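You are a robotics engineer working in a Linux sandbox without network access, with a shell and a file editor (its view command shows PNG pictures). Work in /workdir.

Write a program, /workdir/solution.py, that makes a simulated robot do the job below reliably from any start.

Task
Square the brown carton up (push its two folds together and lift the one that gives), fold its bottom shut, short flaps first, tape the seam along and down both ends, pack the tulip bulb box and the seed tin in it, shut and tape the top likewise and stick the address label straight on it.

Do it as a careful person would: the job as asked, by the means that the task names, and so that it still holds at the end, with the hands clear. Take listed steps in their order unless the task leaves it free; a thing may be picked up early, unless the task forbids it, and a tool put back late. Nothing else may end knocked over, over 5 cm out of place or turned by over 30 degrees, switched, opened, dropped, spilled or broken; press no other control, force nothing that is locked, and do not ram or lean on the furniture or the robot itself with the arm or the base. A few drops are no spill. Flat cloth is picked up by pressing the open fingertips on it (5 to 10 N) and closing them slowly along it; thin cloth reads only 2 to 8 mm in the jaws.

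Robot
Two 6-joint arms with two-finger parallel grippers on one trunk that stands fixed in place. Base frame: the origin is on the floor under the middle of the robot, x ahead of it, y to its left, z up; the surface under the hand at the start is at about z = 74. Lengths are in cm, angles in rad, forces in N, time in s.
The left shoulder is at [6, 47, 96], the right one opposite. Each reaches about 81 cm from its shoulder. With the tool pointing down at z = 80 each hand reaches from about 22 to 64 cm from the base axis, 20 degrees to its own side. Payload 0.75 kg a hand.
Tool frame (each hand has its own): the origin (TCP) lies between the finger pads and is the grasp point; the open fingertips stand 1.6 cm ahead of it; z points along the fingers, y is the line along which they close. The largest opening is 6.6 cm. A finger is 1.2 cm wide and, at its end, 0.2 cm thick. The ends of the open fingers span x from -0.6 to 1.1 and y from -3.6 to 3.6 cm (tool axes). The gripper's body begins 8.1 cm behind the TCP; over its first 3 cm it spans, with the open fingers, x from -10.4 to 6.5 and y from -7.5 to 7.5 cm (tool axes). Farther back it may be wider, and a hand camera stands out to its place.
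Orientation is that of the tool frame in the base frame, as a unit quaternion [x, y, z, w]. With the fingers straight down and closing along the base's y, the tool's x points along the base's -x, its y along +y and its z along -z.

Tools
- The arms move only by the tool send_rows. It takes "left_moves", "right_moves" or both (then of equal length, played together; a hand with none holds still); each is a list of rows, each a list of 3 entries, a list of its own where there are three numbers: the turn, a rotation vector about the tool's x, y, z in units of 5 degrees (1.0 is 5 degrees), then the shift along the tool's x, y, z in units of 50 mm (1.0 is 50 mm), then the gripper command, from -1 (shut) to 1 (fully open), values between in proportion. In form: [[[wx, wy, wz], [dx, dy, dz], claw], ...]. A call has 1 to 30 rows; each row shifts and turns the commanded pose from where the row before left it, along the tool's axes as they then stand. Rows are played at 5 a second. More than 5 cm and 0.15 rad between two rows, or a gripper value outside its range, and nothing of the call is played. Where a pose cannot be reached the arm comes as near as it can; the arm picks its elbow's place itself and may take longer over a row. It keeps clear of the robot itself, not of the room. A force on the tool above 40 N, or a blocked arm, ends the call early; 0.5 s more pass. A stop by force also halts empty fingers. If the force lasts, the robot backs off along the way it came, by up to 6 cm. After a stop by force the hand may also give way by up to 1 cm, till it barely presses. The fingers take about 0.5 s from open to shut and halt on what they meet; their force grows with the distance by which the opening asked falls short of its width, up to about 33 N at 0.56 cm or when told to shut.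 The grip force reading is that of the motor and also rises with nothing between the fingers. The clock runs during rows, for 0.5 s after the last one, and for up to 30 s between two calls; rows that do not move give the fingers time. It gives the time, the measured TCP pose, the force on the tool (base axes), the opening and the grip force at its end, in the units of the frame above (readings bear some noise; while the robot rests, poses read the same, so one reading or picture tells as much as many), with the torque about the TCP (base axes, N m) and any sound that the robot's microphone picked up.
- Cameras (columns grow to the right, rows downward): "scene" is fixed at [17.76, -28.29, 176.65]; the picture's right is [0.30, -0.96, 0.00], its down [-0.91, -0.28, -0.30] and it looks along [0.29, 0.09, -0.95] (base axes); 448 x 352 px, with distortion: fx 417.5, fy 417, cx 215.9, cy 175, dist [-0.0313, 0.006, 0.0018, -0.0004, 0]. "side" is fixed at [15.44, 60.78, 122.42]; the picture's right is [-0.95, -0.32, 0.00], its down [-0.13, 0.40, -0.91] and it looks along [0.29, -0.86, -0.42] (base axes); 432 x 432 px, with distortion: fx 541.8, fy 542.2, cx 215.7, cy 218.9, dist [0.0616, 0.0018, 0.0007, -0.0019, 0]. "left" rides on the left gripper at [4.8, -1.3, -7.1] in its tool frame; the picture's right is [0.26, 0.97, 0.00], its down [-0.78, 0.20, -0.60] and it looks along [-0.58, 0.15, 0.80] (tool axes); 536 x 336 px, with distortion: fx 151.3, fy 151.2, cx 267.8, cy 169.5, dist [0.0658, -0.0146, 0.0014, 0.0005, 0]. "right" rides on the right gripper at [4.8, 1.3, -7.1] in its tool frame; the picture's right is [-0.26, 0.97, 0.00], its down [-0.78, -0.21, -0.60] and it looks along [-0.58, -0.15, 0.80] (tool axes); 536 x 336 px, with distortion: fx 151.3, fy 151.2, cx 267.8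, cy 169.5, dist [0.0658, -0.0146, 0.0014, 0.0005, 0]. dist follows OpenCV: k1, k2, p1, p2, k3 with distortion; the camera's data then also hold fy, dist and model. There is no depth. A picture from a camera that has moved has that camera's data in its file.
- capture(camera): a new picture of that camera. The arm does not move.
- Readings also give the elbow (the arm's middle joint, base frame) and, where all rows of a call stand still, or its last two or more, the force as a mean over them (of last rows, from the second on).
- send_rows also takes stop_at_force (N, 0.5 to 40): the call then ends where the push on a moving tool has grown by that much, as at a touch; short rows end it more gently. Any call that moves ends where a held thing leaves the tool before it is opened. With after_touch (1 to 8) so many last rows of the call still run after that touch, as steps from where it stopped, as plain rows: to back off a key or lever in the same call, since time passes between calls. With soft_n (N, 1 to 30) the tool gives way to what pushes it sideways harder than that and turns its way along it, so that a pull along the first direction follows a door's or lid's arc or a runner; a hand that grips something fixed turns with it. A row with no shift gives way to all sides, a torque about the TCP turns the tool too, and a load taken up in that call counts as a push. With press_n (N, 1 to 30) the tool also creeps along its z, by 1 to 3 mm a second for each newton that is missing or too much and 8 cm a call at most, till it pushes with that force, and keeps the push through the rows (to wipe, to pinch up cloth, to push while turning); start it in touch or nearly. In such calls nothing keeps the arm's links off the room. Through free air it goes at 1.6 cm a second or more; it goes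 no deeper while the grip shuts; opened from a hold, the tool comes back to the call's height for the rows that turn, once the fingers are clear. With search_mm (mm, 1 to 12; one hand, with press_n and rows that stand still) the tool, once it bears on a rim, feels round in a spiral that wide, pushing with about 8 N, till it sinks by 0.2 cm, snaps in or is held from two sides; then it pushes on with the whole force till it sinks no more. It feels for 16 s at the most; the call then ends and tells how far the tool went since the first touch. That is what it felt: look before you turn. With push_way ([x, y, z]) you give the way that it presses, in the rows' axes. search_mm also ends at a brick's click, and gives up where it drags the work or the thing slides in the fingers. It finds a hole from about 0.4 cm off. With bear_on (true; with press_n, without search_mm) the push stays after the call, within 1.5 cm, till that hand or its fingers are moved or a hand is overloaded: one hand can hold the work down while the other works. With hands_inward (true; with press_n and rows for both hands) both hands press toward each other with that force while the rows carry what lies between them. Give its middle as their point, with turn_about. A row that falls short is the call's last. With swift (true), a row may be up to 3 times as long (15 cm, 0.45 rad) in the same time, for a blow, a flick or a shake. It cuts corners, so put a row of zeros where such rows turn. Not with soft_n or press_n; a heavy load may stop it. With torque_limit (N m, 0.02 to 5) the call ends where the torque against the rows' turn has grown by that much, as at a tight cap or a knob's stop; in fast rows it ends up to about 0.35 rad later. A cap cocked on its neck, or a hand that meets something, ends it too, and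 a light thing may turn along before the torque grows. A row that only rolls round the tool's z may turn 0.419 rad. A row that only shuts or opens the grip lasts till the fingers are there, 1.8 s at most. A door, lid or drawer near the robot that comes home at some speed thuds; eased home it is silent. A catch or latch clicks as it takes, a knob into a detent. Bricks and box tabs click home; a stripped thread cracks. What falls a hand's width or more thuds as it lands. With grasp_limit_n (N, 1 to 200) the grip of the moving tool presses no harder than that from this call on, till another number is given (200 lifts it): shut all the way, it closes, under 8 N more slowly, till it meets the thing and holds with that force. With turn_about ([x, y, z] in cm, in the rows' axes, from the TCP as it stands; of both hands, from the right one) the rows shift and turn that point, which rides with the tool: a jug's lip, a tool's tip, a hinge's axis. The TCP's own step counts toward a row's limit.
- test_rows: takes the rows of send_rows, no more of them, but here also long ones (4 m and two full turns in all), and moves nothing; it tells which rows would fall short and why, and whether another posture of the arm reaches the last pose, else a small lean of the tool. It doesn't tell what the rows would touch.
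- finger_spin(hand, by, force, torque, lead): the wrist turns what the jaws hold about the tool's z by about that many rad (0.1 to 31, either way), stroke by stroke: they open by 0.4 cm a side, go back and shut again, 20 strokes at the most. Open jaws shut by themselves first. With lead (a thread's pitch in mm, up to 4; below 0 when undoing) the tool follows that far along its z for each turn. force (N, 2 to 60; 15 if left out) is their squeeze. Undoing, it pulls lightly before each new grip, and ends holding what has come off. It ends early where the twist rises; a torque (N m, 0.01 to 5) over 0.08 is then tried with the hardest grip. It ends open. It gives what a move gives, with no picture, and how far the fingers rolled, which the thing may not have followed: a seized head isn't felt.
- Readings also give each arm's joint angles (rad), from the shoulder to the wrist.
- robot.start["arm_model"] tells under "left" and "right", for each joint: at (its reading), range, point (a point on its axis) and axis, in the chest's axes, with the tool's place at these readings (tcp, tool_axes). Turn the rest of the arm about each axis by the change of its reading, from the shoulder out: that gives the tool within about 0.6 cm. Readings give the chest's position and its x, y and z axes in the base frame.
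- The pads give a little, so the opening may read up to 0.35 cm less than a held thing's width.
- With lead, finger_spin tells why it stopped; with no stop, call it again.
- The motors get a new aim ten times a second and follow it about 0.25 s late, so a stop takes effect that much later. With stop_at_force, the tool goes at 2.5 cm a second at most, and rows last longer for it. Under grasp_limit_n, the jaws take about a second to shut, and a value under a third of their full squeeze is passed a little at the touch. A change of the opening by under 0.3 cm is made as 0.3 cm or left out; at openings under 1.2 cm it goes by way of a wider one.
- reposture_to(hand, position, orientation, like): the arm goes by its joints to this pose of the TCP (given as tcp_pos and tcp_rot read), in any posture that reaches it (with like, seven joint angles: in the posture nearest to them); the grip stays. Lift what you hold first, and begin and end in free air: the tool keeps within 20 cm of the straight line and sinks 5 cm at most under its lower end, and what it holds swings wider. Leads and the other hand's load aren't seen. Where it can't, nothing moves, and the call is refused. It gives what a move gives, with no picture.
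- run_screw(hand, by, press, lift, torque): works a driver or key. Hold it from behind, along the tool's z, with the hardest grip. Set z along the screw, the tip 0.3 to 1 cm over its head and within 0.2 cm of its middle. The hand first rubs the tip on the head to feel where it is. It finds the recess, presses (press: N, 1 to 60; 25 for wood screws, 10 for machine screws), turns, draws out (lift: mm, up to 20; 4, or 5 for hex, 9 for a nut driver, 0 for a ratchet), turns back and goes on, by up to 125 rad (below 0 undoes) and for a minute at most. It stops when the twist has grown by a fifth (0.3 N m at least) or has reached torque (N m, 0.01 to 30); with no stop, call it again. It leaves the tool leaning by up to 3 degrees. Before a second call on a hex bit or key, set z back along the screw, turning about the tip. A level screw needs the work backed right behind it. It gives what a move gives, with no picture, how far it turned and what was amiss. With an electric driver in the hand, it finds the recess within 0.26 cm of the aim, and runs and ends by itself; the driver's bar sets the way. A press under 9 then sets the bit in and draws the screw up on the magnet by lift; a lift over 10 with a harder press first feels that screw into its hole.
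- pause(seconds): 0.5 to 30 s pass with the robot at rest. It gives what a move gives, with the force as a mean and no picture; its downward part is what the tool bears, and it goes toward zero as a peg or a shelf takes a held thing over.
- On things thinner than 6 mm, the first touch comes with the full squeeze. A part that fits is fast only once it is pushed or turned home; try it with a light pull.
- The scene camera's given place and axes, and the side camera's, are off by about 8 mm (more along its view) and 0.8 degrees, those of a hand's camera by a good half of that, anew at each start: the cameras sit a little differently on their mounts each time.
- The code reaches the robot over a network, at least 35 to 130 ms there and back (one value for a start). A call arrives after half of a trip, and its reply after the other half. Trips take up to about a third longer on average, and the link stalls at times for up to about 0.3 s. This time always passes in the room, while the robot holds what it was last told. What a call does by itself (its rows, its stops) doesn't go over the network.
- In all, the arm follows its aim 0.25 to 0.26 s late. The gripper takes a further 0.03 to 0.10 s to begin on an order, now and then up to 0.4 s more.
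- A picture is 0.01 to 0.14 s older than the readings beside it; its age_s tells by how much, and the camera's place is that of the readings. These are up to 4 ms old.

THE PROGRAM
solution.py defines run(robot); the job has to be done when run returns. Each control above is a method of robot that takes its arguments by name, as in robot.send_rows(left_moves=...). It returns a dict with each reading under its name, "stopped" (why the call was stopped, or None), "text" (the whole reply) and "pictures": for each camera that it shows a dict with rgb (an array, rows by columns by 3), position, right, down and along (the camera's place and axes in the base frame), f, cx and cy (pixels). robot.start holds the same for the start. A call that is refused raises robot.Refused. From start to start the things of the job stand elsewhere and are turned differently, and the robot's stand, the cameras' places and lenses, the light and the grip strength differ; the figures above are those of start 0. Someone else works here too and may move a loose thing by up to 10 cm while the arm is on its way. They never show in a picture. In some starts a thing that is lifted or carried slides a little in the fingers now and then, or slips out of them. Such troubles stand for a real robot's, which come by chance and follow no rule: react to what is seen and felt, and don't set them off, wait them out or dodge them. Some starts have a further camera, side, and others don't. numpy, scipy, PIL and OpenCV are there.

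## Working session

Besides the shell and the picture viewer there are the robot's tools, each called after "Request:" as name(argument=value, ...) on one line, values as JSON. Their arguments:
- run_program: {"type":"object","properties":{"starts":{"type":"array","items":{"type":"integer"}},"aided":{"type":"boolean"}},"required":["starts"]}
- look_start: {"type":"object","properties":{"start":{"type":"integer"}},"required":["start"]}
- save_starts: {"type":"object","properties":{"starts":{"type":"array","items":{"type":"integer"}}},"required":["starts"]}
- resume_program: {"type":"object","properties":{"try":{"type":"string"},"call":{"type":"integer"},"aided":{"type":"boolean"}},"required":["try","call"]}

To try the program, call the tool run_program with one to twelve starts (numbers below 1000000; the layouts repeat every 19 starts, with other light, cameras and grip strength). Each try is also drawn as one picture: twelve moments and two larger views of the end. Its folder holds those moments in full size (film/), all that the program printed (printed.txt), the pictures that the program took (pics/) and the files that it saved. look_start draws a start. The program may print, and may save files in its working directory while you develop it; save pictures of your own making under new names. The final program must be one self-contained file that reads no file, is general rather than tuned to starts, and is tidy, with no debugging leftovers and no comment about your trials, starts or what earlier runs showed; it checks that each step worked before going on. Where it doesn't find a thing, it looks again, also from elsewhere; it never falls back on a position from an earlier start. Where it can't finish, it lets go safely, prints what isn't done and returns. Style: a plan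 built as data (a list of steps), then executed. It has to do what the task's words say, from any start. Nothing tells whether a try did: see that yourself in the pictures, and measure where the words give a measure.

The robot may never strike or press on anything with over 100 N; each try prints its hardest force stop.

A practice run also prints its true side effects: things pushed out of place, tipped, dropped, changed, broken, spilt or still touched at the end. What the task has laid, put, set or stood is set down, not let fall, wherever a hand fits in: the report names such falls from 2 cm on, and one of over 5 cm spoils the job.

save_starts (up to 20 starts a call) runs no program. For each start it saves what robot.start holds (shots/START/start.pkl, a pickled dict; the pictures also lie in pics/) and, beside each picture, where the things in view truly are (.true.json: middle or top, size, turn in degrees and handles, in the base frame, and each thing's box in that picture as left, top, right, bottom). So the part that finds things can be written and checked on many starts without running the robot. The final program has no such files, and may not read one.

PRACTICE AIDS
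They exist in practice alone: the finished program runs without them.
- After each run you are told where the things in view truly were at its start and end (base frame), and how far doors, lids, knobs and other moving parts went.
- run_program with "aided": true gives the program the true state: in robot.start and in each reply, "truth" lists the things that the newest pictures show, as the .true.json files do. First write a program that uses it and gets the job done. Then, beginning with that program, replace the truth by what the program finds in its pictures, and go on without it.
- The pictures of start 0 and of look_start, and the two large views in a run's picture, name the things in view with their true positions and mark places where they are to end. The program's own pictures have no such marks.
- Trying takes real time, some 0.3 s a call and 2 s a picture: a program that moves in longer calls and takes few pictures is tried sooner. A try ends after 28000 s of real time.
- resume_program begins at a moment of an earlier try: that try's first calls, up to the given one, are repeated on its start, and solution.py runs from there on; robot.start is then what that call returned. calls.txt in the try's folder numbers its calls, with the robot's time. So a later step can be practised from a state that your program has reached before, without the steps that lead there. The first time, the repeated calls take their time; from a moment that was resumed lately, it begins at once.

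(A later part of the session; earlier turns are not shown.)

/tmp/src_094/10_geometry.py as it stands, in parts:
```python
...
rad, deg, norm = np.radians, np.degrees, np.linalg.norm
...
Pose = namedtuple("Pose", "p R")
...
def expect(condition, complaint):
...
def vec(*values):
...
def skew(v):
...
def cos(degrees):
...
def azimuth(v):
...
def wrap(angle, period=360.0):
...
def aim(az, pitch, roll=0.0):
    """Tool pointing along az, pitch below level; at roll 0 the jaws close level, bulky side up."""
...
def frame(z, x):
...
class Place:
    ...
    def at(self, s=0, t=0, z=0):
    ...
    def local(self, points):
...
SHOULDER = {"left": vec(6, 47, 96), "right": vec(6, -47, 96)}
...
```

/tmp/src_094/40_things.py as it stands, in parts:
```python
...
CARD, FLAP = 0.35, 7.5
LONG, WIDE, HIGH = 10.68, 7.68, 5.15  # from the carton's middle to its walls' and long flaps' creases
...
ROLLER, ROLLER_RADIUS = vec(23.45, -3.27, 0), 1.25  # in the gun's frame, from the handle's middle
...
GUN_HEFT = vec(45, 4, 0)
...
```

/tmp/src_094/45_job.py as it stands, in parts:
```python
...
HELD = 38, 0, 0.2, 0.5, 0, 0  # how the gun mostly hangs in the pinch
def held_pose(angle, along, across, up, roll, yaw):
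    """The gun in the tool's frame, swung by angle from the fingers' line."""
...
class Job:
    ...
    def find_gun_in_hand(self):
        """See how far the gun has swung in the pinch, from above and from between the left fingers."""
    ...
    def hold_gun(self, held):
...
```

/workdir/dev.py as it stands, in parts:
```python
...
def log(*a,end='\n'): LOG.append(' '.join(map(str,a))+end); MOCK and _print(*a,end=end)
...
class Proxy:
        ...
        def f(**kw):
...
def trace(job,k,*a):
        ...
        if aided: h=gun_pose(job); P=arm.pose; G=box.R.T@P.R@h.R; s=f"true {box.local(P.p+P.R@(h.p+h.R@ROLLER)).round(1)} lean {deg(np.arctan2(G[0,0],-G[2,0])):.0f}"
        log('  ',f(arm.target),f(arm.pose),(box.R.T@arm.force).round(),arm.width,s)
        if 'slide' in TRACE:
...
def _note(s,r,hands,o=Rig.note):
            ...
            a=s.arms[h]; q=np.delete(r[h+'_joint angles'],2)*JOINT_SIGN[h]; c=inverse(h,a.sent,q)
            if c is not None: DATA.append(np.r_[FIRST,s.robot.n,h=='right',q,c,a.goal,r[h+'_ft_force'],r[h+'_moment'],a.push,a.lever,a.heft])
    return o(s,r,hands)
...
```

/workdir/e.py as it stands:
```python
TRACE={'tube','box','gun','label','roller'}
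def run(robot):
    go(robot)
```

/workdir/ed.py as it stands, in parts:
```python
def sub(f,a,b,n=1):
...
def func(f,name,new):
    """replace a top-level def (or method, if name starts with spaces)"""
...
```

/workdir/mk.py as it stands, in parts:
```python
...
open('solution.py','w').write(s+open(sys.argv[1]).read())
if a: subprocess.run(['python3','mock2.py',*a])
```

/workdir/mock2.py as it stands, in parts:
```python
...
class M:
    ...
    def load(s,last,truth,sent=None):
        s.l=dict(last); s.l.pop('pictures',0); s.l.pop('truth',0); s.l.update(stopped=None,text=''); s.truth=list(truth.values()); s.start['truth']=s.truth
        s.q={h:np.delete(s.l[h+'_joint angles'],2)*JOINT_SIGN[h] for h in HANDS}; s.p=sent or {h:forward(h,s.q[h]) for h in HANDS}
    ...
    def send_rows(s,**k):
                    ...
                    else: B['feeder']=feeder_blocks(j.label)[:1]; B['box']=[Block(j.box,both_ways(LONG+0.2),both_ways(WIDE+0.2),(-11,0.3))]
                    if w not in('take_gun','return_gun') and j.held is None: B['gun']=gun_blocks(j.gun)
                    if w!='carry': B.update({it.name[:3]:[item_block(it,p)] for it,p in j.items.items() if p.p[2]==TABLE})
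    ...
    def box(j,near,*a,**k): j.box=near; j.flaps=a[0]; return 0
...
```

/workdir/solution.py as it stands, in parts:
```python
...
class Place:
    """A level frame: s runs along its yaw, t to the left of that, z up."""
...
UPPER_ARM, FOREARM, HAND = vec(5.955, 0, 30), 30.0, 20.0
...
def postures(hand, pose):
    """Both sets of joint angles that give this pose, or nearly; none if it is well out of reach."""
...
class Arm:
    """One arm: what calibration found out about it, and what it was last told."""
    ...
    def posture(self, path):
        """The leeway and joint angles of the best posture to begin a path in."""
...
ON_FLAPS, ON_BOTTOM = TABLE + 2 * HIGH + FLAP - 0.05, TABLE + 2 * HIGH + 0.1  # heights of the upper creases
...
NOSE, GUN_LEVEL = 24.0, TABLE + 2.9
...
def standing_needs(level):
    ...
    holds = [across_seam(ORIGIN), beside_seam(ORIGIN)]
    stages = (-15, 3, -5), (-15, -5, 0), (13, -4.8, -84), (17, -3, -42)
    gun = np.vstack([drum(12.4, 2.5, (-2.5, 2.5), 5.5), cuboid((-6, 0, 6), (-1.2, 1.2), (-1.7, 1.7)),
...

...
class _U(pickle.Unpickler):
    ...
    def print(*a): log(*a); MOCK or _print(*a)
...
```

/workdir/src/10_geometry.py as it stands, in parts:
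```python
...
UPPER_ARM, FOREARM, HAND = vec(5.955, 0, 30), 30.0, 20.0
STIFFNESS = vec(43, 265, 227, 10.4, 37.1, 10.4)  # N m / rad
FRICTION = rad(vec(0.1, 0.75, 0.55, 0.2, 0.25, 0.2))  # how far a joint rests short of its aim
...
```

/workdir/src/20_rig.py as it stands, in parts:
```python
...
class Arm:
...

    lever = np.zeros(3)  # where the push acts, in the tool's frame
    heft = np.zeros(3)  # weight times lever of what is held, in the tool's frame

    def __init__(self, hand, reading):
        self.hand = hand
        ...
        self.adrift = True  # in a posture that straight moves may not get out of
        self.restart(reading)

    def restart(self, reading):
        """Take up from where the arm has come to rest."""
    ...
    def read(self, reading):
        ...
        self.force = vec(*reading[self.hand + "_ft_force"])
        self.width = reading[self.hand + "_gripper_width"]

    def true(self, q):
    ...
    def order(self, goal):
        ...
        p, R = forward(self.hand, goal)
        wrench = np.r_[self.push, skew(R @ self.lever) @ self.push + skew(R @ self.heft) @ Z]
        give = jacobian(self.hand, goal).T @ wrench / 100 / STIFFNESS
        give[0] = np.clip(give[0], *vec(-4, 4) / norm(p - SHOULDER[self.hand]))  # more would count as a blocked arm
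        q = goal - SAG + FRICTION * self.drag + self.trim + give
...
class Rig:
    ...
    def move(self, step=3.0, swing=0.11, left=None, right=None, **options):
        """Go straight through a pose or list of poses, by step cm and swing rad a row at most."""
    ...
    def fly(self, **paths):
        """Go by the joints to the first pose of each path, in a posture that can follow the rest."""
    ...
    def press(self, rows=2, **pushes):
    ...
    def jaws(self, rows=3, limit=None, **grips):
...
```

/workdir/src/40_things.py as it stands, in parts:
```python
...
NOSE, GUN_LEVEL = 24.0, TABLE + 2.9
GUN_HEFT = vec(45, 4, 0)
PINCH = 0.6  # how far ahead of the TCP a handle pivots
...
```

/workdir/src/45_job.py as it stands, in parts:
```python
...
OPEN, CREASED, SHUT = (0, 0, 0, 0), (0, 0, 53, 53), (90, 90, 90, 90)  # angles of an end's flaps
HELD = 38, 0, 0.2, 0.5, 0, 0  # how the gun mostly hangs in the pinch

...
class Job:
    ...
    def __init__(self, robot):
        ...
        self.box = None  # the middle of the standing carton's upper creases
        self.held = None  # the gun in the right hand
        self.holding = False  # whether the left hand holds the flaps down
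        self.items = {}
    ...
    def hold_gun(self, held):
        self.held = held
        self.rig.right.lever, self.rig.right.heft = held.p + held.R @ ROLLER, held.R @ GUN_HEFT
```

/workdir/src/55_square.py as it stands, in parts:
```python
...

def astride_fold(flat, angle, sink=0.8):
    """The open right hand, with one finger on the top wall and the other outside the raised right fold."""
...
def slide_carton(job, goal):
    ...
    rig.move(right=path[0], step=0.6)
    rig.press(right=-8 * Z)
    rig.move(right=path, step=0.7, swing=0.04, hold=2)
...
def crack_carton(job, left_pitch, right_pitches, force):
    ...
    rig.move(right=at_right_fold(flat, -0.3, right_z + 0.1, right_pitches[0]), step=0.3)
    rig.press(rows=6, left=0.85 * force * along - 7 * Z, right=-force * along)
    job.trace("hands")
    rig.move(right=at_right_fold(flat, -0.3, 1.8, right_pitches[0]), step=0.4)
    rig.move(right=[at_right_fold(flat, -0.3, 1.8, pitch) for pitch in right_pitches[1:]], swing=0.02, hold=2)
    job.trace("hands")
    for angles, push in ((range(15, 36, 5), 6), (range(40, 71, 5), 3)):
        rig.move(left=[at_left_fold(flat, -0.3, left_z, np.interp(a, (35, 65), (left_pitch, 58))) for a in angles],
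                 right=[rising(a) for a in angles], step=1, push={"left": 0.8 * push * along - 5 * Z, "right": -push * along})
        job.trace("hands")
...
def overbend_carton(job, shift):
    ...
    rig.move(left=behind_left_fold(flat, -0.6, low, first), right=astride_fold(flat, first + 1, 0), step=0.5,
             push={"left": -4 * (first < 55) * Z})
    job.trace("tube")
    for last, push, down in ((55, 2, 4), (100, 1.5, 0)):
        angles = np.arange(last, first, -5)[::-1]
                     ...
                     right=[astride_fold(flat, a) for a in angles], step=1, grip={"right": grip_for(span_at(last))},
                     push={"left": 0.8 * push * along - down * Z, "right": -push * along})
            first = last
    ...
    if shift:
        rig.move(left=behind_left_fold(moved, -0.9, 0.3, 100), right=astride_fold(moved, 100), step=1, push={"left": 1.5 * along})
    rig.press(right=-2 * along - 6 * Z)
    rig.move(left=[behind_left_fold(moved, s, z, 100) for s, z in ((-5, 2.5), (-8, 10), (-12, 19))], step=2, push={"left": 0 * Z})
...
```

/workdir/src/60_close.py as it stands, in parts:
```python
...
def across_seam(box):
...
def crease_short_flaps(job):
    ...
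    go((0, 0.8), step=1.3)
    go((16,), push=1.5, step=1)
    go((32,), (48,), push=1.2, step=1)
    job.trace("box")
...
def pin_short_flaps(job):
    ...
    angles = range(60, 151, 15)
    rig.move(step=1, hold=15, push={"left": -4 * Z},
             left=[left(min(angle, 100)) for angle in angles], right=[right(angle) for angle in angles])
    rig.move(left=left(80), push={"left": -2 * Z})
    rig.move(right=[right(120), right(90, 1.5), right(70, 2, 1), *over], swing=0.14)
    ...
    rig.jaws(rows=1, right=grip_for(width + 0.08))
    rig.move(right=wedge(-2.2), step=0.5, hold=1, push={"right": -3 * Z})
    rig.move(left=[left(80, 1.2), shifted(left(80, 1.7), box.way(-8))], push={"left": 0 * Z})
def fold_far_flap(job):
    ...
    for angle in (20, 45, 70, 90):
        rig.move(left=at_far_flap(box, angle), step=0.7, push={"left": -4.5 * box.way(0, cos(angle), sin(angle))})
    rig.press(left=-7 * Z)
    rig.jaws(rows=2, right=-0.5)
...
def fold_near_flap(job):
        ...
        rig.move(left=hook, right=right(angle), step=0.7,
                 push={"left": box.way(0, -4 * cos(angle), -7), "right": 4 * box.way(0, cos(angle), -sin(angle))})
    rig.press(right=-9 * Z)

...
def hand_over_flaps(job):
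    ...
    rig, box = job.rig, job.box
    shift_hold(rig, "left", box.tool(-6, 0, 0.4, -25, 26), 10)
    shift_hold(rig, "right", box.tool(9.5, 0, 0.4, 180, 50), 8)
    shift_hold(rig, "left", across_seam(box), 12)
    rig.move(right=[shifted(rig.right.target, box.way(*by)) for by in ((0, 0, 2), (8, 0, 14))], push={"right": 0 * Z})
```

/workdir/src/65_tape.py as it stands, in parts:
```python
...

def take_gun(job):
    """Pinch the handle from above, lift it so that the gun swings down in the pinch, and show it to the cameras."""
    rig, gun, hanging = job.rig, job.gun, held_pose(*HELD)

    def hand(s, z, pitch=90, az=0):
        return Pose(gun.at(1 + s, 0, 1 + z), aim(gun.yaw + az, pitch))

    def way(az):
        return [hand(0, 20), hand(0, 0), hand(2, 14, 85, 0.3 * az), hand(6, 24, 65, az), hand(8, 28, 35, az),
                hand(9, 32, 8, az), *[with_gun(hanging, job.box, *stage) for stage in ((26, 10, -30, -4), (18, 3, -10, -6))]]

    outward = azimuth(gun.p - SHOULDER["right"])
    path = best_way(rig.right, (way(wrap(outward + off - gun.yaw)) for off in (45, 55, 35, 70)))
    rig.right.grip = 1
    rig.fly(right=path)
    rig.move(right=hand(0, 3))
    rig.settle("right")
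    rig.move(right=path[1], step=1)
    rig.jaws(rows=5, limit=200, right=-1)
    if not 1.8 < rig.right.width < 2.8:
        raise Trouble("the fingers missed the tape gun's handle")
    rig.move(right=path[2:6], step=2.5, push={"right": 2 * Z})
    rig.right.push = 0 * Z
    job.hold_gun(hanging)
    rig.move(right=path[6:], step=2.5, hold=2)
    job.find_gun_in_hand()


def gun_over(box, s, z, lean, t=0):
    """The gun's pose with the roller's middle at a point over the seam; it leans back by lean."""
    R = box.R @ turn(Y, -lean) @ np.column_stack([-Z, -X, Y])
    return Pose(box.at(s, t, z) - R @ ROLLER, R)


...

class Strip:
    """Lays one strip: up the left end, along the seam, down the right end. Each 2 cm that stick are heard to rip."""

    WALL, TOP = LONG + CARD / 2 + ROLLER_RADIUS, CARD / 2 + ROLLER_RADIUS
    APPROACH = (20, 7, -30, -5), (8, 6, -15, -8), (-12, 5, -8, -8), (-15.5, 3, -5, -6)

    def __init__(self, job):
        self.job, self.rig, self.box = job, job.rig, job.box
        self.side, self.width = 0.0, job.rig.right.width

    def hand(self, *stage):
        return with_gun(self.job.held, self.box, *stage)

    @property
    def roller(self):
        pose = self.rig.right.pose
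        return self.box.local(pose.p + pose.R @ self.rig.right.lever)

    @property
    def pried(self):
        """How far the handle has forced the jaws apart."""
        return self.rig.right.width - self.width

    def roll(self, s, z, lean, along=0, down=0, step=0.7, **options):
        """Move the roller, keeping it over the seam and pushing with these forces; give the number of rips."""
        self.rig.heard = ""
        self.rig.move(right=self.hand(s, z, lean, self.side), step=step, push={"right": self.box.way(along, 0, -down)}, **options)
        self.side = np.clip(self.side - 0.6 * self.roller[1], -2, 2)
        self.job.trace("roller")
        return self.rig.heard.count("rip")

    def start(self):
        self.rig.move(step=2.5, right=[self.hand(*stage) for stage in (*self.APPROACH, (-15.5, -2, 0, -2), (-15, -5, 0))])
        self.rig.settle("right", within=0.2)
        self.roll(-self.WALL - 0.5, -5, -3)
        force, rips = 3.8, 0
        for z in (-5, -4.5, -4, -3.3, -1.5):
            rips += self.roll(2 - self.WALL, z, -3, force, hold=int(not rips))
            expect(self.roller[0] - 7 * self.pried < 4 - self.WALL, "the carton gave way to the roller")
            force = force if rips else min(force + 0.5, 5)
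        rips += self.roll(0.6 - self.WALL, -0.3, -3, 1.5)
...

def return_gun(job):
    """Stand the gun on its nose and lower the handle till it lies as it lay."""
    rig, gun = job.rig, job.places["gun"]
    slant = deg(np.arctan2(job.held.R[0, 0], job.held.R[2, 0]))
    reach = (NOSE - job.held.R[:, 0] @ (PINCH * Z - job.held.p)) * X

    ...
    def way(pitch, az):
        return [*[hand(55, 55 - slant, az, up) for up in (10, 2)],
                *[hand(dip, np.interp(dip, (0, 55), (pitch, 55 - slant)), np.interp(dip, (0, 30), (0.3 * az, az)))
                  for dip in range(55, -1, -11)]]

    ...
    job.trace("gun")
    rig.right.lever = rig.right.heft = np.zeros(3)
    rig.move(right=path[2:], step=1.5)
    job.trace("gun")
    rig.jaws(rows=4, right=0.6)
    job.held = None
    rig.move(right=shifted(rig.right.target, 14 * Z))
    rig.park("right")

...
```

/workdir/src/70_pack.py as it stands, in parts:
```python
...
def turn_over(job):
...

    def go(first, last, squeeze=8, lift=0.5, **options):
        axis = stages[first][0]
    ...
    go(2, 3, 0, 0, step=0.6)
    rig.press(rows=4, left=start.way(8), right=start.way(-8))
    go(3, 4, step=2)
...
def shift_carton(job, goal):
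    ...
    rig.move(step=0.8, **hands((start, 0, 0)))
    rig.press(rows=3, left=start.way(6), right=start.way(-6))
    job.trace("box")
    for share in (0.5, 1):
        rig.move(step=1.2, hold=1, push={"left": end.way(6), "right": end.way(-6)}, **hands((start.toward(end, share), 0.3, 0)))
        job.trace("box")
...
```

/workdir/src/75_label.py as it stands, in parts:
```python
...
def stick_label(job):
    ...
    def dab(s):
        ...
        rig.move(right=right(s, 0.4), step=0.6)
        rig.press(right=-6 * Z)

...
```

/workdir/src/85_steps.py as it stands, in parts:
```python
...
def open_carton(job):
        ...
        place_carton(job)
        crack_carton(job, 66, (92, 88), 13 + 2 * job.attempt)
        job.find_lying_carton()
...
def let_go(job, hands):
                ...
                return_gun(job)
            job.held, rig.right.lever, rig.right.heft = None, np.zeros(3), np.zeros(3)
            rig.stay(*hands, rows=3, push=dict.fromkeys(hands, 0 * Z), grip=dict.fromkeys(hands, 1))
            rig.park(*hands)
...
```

```bash
cd /workdir && cp -r src /tmp/src_100 && python3 - <<'E'
from ed import *
sub('10',"vec(43, 265, 227, 10.4, 37.1, 10.4)","vec(80, 320, 320, 60, 200, 11)")
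sub('20','''    lever = np.zeros(3)  # where the push acts, in the tool's frame
    heft = np.zeros(3)  # weight times lever of what is held, in the tool's frame

''','')
sub('20','''        self.restart(reading)

    def restart''','''        self.bear()
        self.restart(reading)

    def bear(self, weight=0, centre=0 * Z, lever=0 * Z):
        """Note what the hand holds: its weight, and where that and the push act in the tool's frame."""
        self.weight, self.centre, self.lever = weight, centre, lever

    def restart''')
sub('20','''        self.width = reading[self.hand + "_gripper_width"]
''','''        self.width, self.squeeze = reading[self.hand + "_gripper_width"], reading[self.hand + "_finger_force"]
''')
sub('20','''        wrench = np.r_[self.push, skew(R @ self.lever) @ self.push + skew(R @ self.heft) @ Z]
''','''        wrench = sum(np.r_[force, skew(R @ at) @ force] for force, at in ((self.push, self.lever), (self.weight * Z, self.centre)))
''')
sub('20',"vec(-4, 4) / norm(p","vec(-4.5, 4.5) / norm(p")
sub('40',"GUN_HEFT = vec(45, 4, 0)","GUN_WEIGHT, GUN_CENTRE = 4.0, vec(13, 1.2, 0)\nPAD_GRIP = 1.07  # torque (N cm) that the pads hold for each newton of squeeze")
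sub('45',"HELD = 38,","HELD = 34,")
sub('45','''        self.rig.right.lever, self.rig.right.heft = held.p + held.R @ ROLLER, held.R @ GUN_HEFT''',
'''        self.slant = deg(np.arctan2(held.R[0, 0], held.R[2, 0]))
        self.rig.right.bear(GUN_WEIGHT, *[held.p + held.R @ point for point in (GUN_CENTRE, ROLLER)])''')
sub('45','''        self.held = None  # the gun in the right hand
''','''        self.held, self.slant = None, 0  # the gun in the right hand, and its angle to the fingers
''')
sub('85',"            job.held, rig.right.lever, rig.right.heft = None, np.zeros(3), np.zeros(3)\n","            job.held = None\n            rig.right.bear()\n")
# squaring
sub('55',"rig.press(right=-8 * Z)","rig.press(right=-9 * Z)")
sub('55',"left=0.85 * force * along - 7 * Z","left=0.9 * force * along - 9 * Z")
sub('55',"rig.press(left=-7 * Z)","rig.press(left=-9 * Z)")
sub('55','''at_right_fold(flat, -0.3, 1.8, right_pitches[0])''','''at_right_fold(flat, -0.6, 2.3, right_pitches[0])''')
sub('55','''at_right_fold(flat, -0.3, 1.8, pitch)''','''at_right_fold(flat, -0.6, 2.3, pitch)''')
sub('55',"((range(15, 36, 5), 6), (range(40, 71, 5), 3))","((range(15, 36, 5), 11), (range(40, 71, 5), 6))")
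sub('55','''"left": 0.8 * push * along - 5 * Z''','''"left": 0.7 * push * along - 7 * Z''')
sub('85',"(92, 88), 13 + 2 * job.attempt","(89, 85), 24 + 2 * job.attempt")
sub('55',"def astride_fold(flat, angle, sink=0.8)","def astride_fold(flat, angle, sink=0.6)")
sub('55',"-4 * (first < 55) * Z","-6 * (first < 55) * Z")
sub('55',"((55, 2, 4), (100, 1.5, 0))","((55, 4, 6), (100, 3, 0))")
sub('55','''"left": 0.8 * push * along - down * Z''','''"left": 0.6 * push * along - down * Z''')
sub('55','''push={"left": 1.5 * along}''','''push={"left": 2.5 * along}''')
sub('55',"rig.press(right=-2 * along - 6 * Z)","rig.press(right=-4 * along - 7 * Z)")
# flaps
sub('60',"push=1.5, step=1","push=3, step=1")
sub('60',"push=1.2, step=1","push=2.5, step=1")
sub('60','''push={"left": -4 * Z}''','''push={"left": -7 * Z}''')
sub('60','''push={"left": -2 * Z}''','''push={"left": -3 * Z}''')
sub('60','''push={"right": -3 * Z}''','''push={"right": -4 * Z}''')
sub('60',"-4.5 * box.way","-9 * box.way")
sub('60',"rig.press(left=-7 * Z)","rig.press(left=-13 * Z)")
sub('60','''box.way(0, -4 * cos(angle), -7), "right": 4 * box.way''','''box.way(0, -7 * cos(angle), -13), "right": 6 * box.way''')
sub('60',"rig.press(right=-9 * Z)","rig.press(right=-14 * Z)")
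sub('60',"-25, 26), 10)","-25, 26), 15)")
sub('60',"180, 50), 8)","180, 50), 14)")
sub('60',"across_seam(box), 12)","across_seam(box), 20)")
# turning, shifting, label
sub('70',"squeeze=8, lift=0.5","squeeze=17, lift=0.5")
sub('70',"left=start.way(8), right=start.way(-8)","left=start.way(17), right=start.way(-17)")
sub('70',"left=start.way(6), right=start.way(-6)","left=start.way(13), right=start.way(-13)")
sub('70','''{"left": end.way(6), "right": end.way(-6)}''','''{"left": end.way(13), "right": end.way(-13)}''')
sub('75',"rig.press(right=-6 * Z)","rig.press(right=-12 * Z)")
func('65','take_gun','''def take_gun(job):
    """Pinch the handle from above, lift it so that the gun swings down in the pinch, and show it to the cameras."""
    rig, gun, hanging = job.rig, job.gun, held_pose(*HELD)

    def hand(s, z, pitch=90, az=0):
        return Pose(gun.at(1 + s, 0, 1 + z), aim(gun.yaw + az, pitch))

    def way(az):
        return [hand(0, 20), hand(0, 0), hand(2, 14, 85, 0.3 * az), hand(6, 24, 65, az), hand(8, 28, 45, az),
                hand(9, 32, 15, az), *[with_gun(hanging, job.box, *stage) for stage in ((26, 10, -30, -4), (18, 3, -10, -6))]]

    outward = azimuth(gun.p - SHOULDER["right"])
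    path = best_way(rig.right, (way(wrap(outward + off - gun.yaw)) for off in (45, 55, 35, 70, 20)))
    rig.right.grip = 1
    rig.fly(right=path)
    rig.move(right=hand(0, 3))
    rig.settle("right")
    rig.move(right=path[1], step=1)
    rig.jaws(rows=5, limit=200, right=-1)
    expect(1.8 < rig.right.width < 2.8, "the fingers missed the tape gun's handle")
    rig.move(right=path[2:5], step=2.5, push={"right": GUN_WEIGHT * Z})
    rig.right.push = 0 * Z
    job.hold_gun(hanging)
    dip = deg(np.arccos(min(PAD_GRIP * rig.right.squeeze / (GUN_WEIGHT * GUN_CENTRE[0]), 0.75)))
    pitch = dip - HELD[0] + 2
    for _ in range(3):
        rig.move(right=[Pose(path[5].p, aim(azimuth(path[5].R[:, 2]), pitch)), *path[6:]], step=2.5, hold=2)
        job.find_gun_in_hand()
        pitch -= HELD[0] - job.slant
        if job.slant > HELD[0] - 3:
            break
        rig.move(right=path[6], step=2.5)
''')
s=open('src/65_tape.py').read(); a=s.index('class Strip'); b=s.index('def return_gun')
s=s[:a]+'''class Strip:
    """Lays one strip: up the left end, along the seam, down the right end. Each 2 cm that stick are heard to rip."""

    WALL, TOP = LONG + CARD / 2 + ROLLER_RADIUS, CARD / 2 + ROLLER_RADIUS
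    APPROACH = (20, 7, -30, -5), (8, 6, -15, -8), (-12, 5, -8, -8), (-15.5, 3, -5, -6)

    def __init__(self, job):
        self.job, self.rig, self.box = job, job.rig, job.box
        self.stage, self.side, self.width = (-15, -5, 0), 0.0, job.rig.right.width

    def hand(self, *stage):
        return with_gun(self.job.held, self.box, *stage)

    @property
    def roller(self):
        pose = self.rig.right.pose
        return self.box.local(pose.p + pose.R @ self.rig.right.lever)

    @property
    def lag(self):
        """How far the roller has given way, told by how far the handle has forced the jaws apart."""
        return np.interp(self.rig.right.width - self.width, (0.01, 0.04, 0.8), (0.6, 1.7, 7.5))

    def roll(self, s, z, lean, along=0, down=0, step=0.7, **options):
        """Move the roller, keeping it over the seam and pushing with these forces; give the number of rips."""
        stages = np.linspace(self.stage, (s, z, lean), int(abs(lean - self.stage[2]) / 6) + 2)[1:]
        self.stage, self.rig.heard = stages[-1], ""
        self.rig.move(right=[self.hand(*stage, self.side) for stage in stages], step=step,
                      push={"right": self.box.way(along, 0, -down)}, **options)
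        self.side = np.clip(self.side - 0.5 * self.roller[1], -1.2, 1.2)
        self.job.trace("roller")
        return self.rig.heard.count("rip")

    def start(self):
        self.rig.move(step=2.5, right=[self.hand(*stage) for stage in (*self.APPROACH, (-15.5, -2, 0, -2), self.stage)])
        self.rig.settle("right", within=0.2)
        self.roll(-self.WALL - 0.5, -5, -2)
        bite, rips = 2.2, 0  # the gun gives way in the pinch
        for z in (-5, -4.4, -3.6, -2.6, -1.2):
            rips += self.roll(bite - self.WALL, z, 1, 5, hold=int(not rips))
            bite += 0.7 * (not rips)
        rips += self.roll(0.8 - self.WALL, -0.3, -2, 2)
        expect(rips > 1, "the tape did not stick to the left end")
        for s in (0.6 - self.WALL, -9):
            self.roll(s, self.TOP + 0.4, -4)

    def run_along(self):
        force = 9
        rips = self.roll(-8.8, self.TOP - 0.2, -4, 0, force, hold=1)
        expect(self.roller[2] > self.TOP - 1, "the roller is not on the carton")
        shift_hold(self.rig, "left", beside_seam(self.box), 20, grip=-1)
        for s in np.linspace(-6.6, 9.4, 7):
            force = np.clip(force + 0.5 * (6 - self.rig.right.force[2]), 5, 18)
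            rips += self.roll(s, self.TOP - 0.2, -6, 1, force)
            expect(self.lag < 3, "the roller has stuck")
        rips += self.roll(10, self.TOP + 0.3, -8)
        expect(rips > 4, "the tape did not stick to the seam")
        self.roll(self.WALL + 1.5, self.TOP + 1, -70, step=2.5)

    def finish(self):
        z = self.lag - 1.3
        self.roll(self.WALL + 1.7, z, -90, step=2)
        force, rips = 6, 0
        for z in np.arange(z, -6, -0.6):
            more = self.roll(self.WALL, z, -90, -force)
            rips, force = rips + more, force if rips + more else min(force + 1.5, 12)
            if self.roller[2] - self.lag < (-3.1 if more else -5):
                break
        expect(rips > 0, "the tape did not stick to the right end")
        for lean in (-50, -40, -32, -24, -16):
            self.roll(self.WALL, -4.3, lean, -4, step=2)
            if "snap" in self.rig.heard:
                break
        self.rig.move(right=self.hand(self.WALL + 6, -3, lean), step=1.5, push={"right": 0 * Z})
        expect("snap" in self.rig.heard, "the blade did not cut the tape")

    def withdraw(self):
        """Take the gun off the carton from wherever it is."""
        stages = [stage for stage in self.APPROACH[::-1] if stage[0] > min(self.roller[0], 20) - 7]
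        self.rig.move(right=[self.hand(*stage) for stage in stages], step=2, push={"right": 0 * Z})


'''+s[b:]
open('src/65_tape.py','w').write(s)
sub('65','''    slant = deg(np.arctan2(job.held.R[0, 0], job.held.R[2, 0]))
''','')
sub('65','''        return [*[hand(55, 55 - slant, az, up) for up in (10, 2)],
                *[hand(dip, np.interp(dip, (0, 55), (pitch, 55 - slant)), np.interp(dip, (0, 30), (0.3 * az, az)))
                  for dip in range(55, -1, -11)]]''','''        return [*[hand(66, 66 - job.slant, az, up) for up in (8, 2)],
                *[hand(dip, np.interp(dip, (0, 66), (pitch, 66 - job.slant)), np.interp(dip, (0, 30), (0.3 * az, az)))
                  for dip in range(66, -1, -11)]]''')
sub('65',"    rig.right.lever = rig.right.heft = np.zeros(3)\n","    rig.right.bear()\n")
s=open('dev.py').read().replace("a.push,a.lever,a.heft]","a.push,a.lever,a.weight*a.centre]").replace("log('  ',f(arm.target),f(arm.pose),(box.R.T@arm.force).round(),arm.width,s)","log('  ',f(arm.target),f(arm.pose),(box.R.T@arm.force).round(),arm.width,s,'Mz',round(-100*arm.pose.R[:,2]@r.last['right_moment']))"); open('dev.py','w').write(s)
s=open('mock2.py').read().replace("s.l.update(stopped=None,text='')","s.l.update(stopped=None,text='',right_finger_force=float(os.environ.get('G',32)))"); open('mock2.py','w').write(s)
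E
python3 mk.py e.py && cat ma.sh && ./ma.sh
```

```text
#!/bin/bash
export OMP_NUM_THREADS=1 OPENBLAS_NUM_THREADS=1
python3 mock2.py 0 1 2 3 4 5 6 7 8 9 > /tmp/m1.txt 2>&1 &
python3 mock2.py 10 11 12 13 14 15 16 17 18 > /tmp/m2.txt 2>&1; wait; cat /tmp/m1.txt /tmp/m2.txt | sed "s/'//g; s/leaflet \[.*\]))\]//; s/calls //; s/rows //"
0 449 3306 18s {7.stand_carton r stand: 0.5}
1 420 3129 18s {7.stand_carton r stand: 0.6, 23.take_label l box: 0.2}
2 435 3141 18s {13.go l stand: 0.6, 23.take_label l box: 0.1}
3 435 3202 18s {7.stand_carton r stand: 0.5, 20.roll r leaflet: 0.3}
4 152 1187 13s {7.stand_carton r stand: 0.5, 9.pin_short_flaps r room5: 0.01, 9.fold_far_flap r room5: 0.01, 9.fold_near_flap r room5: 0.01} Trouble with take the tape gun: the right hand cannot work at [ 40. -52.  98.] Trouble with take the tape gun: the right hand cannot work at [ 40. -52.  98.] Trouble with take the tape gun: the right hand cannot work at [ 40. -52.  98.] Trouble with take the tape gun: the right hand cannot work at [ 40. -52.  98.] GAVE UP at 10
5 449 3292 18s {20.roll r leaflet: 0.5, 23.stick_label l room5: 0.01}
6 435 3178 18s {7.stand_carton r stand: 0.3, 15.carry l stand: 0.4}
7 435 3211 18s {}
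8 435 3169 18s {7.stand_carton r stand: 0.5, 23.take_label l stand: -0.0}
9 421 3137 17s {7.stand_carton r stand: 0.6}
10 435 3209 19s {13.go r gun: 0.4, 23.take_label l stand: 0.2}
11 450 3296 18s {2.carry l feeder: -0.1, 13.go l stand: 0.6, 20.shift_hold l room1: 0.01, 22.shift_carton l room6: -0.03, 23.take_label l stand: -0.1}
12 434 3172 18s {15.carry l stand: 0.4}
13 438 3133 17s {6.overbend_carton l room6: 0.01, 16.shift_carton l stand: 0.7, 20.shift_hold l room1: 0.01, 20.tape_seam l room1: 0.01}
14 434 3191 17s {7.stand_carton r stand: 0.3}
15 433 3255 18s {}
16 420 3133 17s {13.go l stand: 0.6, 13.turn_over l stand: 0.6}
17 417 3127 18s {3.carry l stand: -0.5, 6.overbend_carton l feeder: 0.1, 13.go l feeder: -0.1, 13.turn_over l feeder: 0.0, 15.carry l stand: 0.4, 23.take_label l stand: -1.4} Trouble with stick the label on: the left hand cannot reach [38. -5. 97.] GAVE UP at 23
18 436 3267 18s {}
```

```bash
cd /workdir && cat guns.json | tr -d ' \n' | cut -c1-700; echo; cat > t27.py <<'E'
import os,json,pickle; os.environ['MOCK']='1'
exec(open('solution.py').read())
arm=Arm('right',pickle.load(open('shots/0/start.pkl','rb')))
G=json.load(open('guns.json')); hanging=held_pose(*HELD)
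gun=Place((*G['4'][:2],GUN_LEVEL),G['4'][2]); box=Place((38.2,-11.2,ON_FLAPS),-61)
def hand(s, z, pitch=90, az=0): return Pose(gun.at(1 + s, 0, 1 + z), aim(gun.yaw + az, pitch))
outward = azimuth(gun.p - SHOULDER["right"])
for off in (45,20):
    az=wrap(outward+off-gun.yaw)
    path=[hand(0, 20), hand(0, 0), hand(2, 14, 85, 0.3 * az), hand(6, 24, 65, az), hand(8, 28, 45, az), hand(9, 32, 15, az), *[with_gun(hanging, box, *stage) for stage in ((26, 10, -30, -4), (18, 3, -10, -6))]]
    for P in path: print(P.p.round(),round(norm(P.p-HAND*P.R[:,2]-SHOULDER['right']),1),[deg(q).round() for q in postures('right',P)][:1])
E
python3 t27.py
```

```text
{"0":[40.0,-61.4,-7.0],"1":[40.0,-63.4,10.0],"2":[29.8,-53.1,-2],"3":[34.5,-53.9,17],"4":[39.4,-52.2,25],"5":[33.7,-59.8,11.0],"6":[28.4,-55.6,-5.0],"7":[28.3,-53.4,31],"8":[27.3,-56.6,0],"9":[39.1,-54.9,4],"10":[34.3,-51.2,10],"11":[30.0,-68.4,10.0],"12":[34.5,-60.4,18],"13":[29.1,-63.6,13],"14":[34.0,-70.8,38],"15":[34.2,-48.0,-8],"16":[40.0,-58.4,10.0],"17":[28.7,-56.1,10],"18":[38.1,-51.6,10.0]}

[ 40. -52.  98.] 41.0 [array([ -8.,  -0., 106.,   0.,  74., -33.])]
[ 40. -52.  78.] 34.7 [array([ -8.,  21., 121.,   0.,  37., -33.])]
[ 42. -51.  92.] 38.3 [array([ -8.,   4., 113.,   3.,  59., -38.])]
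[ 46. -49. 102.] 41.4 [array([-12.,  -3., 105.,  21.,  62., -56.])]
[ 48. -48. 106.] 39.8 [array([-18.,  -7., 109.,  44.,  56., -72.])]
[ 48. -48. 110.] 35.2 [array([ -25.,   -8.,  120.,   86.,   58., -107.])]
[ 51. -44. 124.] 58.4 [array([-14.,  18.,  42.,  45., 105., -15.])]
[ 42. -31. 118.] 48.1 [array([ 16., -12.,  86.,  16.,  74., -10.])]
[ 40. -52.  98.] 41.0 [array([ -8.,  -0., 106.,   0.,  74., -33.])]
[ 40. -52.  78.] 34.7 [array([ -8.,  21., 121.,   0.,  37., -33.])]
[ 42. -51.  92.] 38.2 [array([ -8.,   4., 113.,   3.,  59., -30.])]
[ 46. -49. 102.] 39.8 [array([ -7.,  -7., 109.,   9.,  54., -22.])]
[ 48. -48. 106.] 36.9 [array([ -8., -14., 116.,  24.,  37., -33.])]
[ 48. -48. 110.] 30.6 [array([ -11.,  -18.,  130.,  104.,   22., -112.])]
[ 51. -44. 124.] 58.4 [array([-14.,  18.,  42.,  45., 105., -15.])]
[ 42. -31. 118.] 48.1 [array([ 16., -12.,  86.,  16.,  74., -10.])]
```

```bash
cd /workdir && python3 - <<'E'
from ed import *
sub('65',"((26, 10, -30, -4), (18, 3, -10, -6))","((22, 4, -15, -6), (18, 3, -10, -6))")
sub('65',"APPROACH = (20, 7, -30, -5)","APPROACH = (20, 6, -20, -6)")
sub('80',"(13, -4.8, -84)","(13, -4.5, -90)")
E
python3 mk.py e.py; cat > t27.py <<'E'
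import os,json,pickle; os.environ['MOCK']='1'
exec(open('solution.py').read())
arm=Arm('right',pickle.load(open('shots/0/start.pkl','rb')))
G=json.load(open('guns.json')); hanging=held_pose(*HELD); rng=np.random.default_rng(0)
def hand(s, z, pitch=90, az=0): return Pose(gun.at(1 + s, 0, 1 + z), aim(gun.yaw + az, pitch))
for k,g in G.items():
  o=[]
  for i in range(4):
    gun=Place((*(g[:2]+rng.uniform(-3,3,2)),GUN_LEVEL),g[2]+rng.uniform(-15,15)); box=Place((38.2,-11.2,(ON_FLAPS,ON_BOTTOM)[i%2]),-61-12*(i>1))
    outward = azimuth(gun.p - SHOULDER["right"]); L=[]
    for off in (45,55,35,70,20):
        az=wrap(outward+off-gun.yaw)
        L.append(arm.posture([hand(0, 20), hand(0, 0), hand(2, 14, 85, 0.3 * az), hand(6, 24, 65, az), hand(8, 28, 45, az), hand(9, 32, 15, az), *[with_gun(hanging, box, *stage) for stage in ((22, 4, -15, -6), (18, 3, -10, -6))]])[0])
        if L[-1]>0.12: break
    o.append(f"{max(L):.2f}/{len(L)}")
  print(k,*o,end=' | ')
E
python3 t27.py & python3 mock2.py 3 4 5; wait
```

```text
0 0.45/1 0.40/1 0.40/1 0.41/1 | 1 0.42/1 0.40/1 0.42/1 0.39/1 | 2 0.37/1 0.40/1 0.34/1 0.36/1 | 3 0.37/1 0.40/1 0.34/1 0.36/1 | 4 0.37/1 0.40/1 0.34/1 0.37/1 | 5 0.42/1 0.42/1 0.34/1 0.36/1 | 6 0.36/1 0.37/1 0.34/1 0.36/1 | 7 0.35/1 0.39/1 0.34/1 0.37/1 | 8 0.32/1 0.39/1 0.34/1 0.36/1 | 9 0.38/1 0.40/1 0.35/1 0.36/1 | 10 0.37/1 0.40/1 0.35/1 0.36/1 | 11 0.43/1 0.43/1 0.41/1 0.40/1 | 12 0.37/1 0.39/1 0.37/1 0.36/1 | 13 0.40/1 0.42/1 0.33/1 0.38/1 | 14 0.42/1 0.45/1 0.38/1 0.38/1 | 15 0.38/1 0.40/1 0.37/1 0.38/1 | 16 0.37/1 0.40/1 0.38/1 0.36/1 | 17 0.37/1 0.35/1 0.34/1 0.36/1 | 18 0.37/1 0.41/1 0.34/1 0.36/1 | 3 calls 433 rows 3178 17s {'7.stand_carton r stand': 0.5}
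4 calls 418 rows 3098 17s {'7.stand_carton r stand': 0.5, '9.pin_short_flaps r room5': 0.01, '9.fold_far_flap r room5': 0.01, '9.fold_near_flap r room5': 0.01}
5 calls 447 rows 3267 17s {}
```

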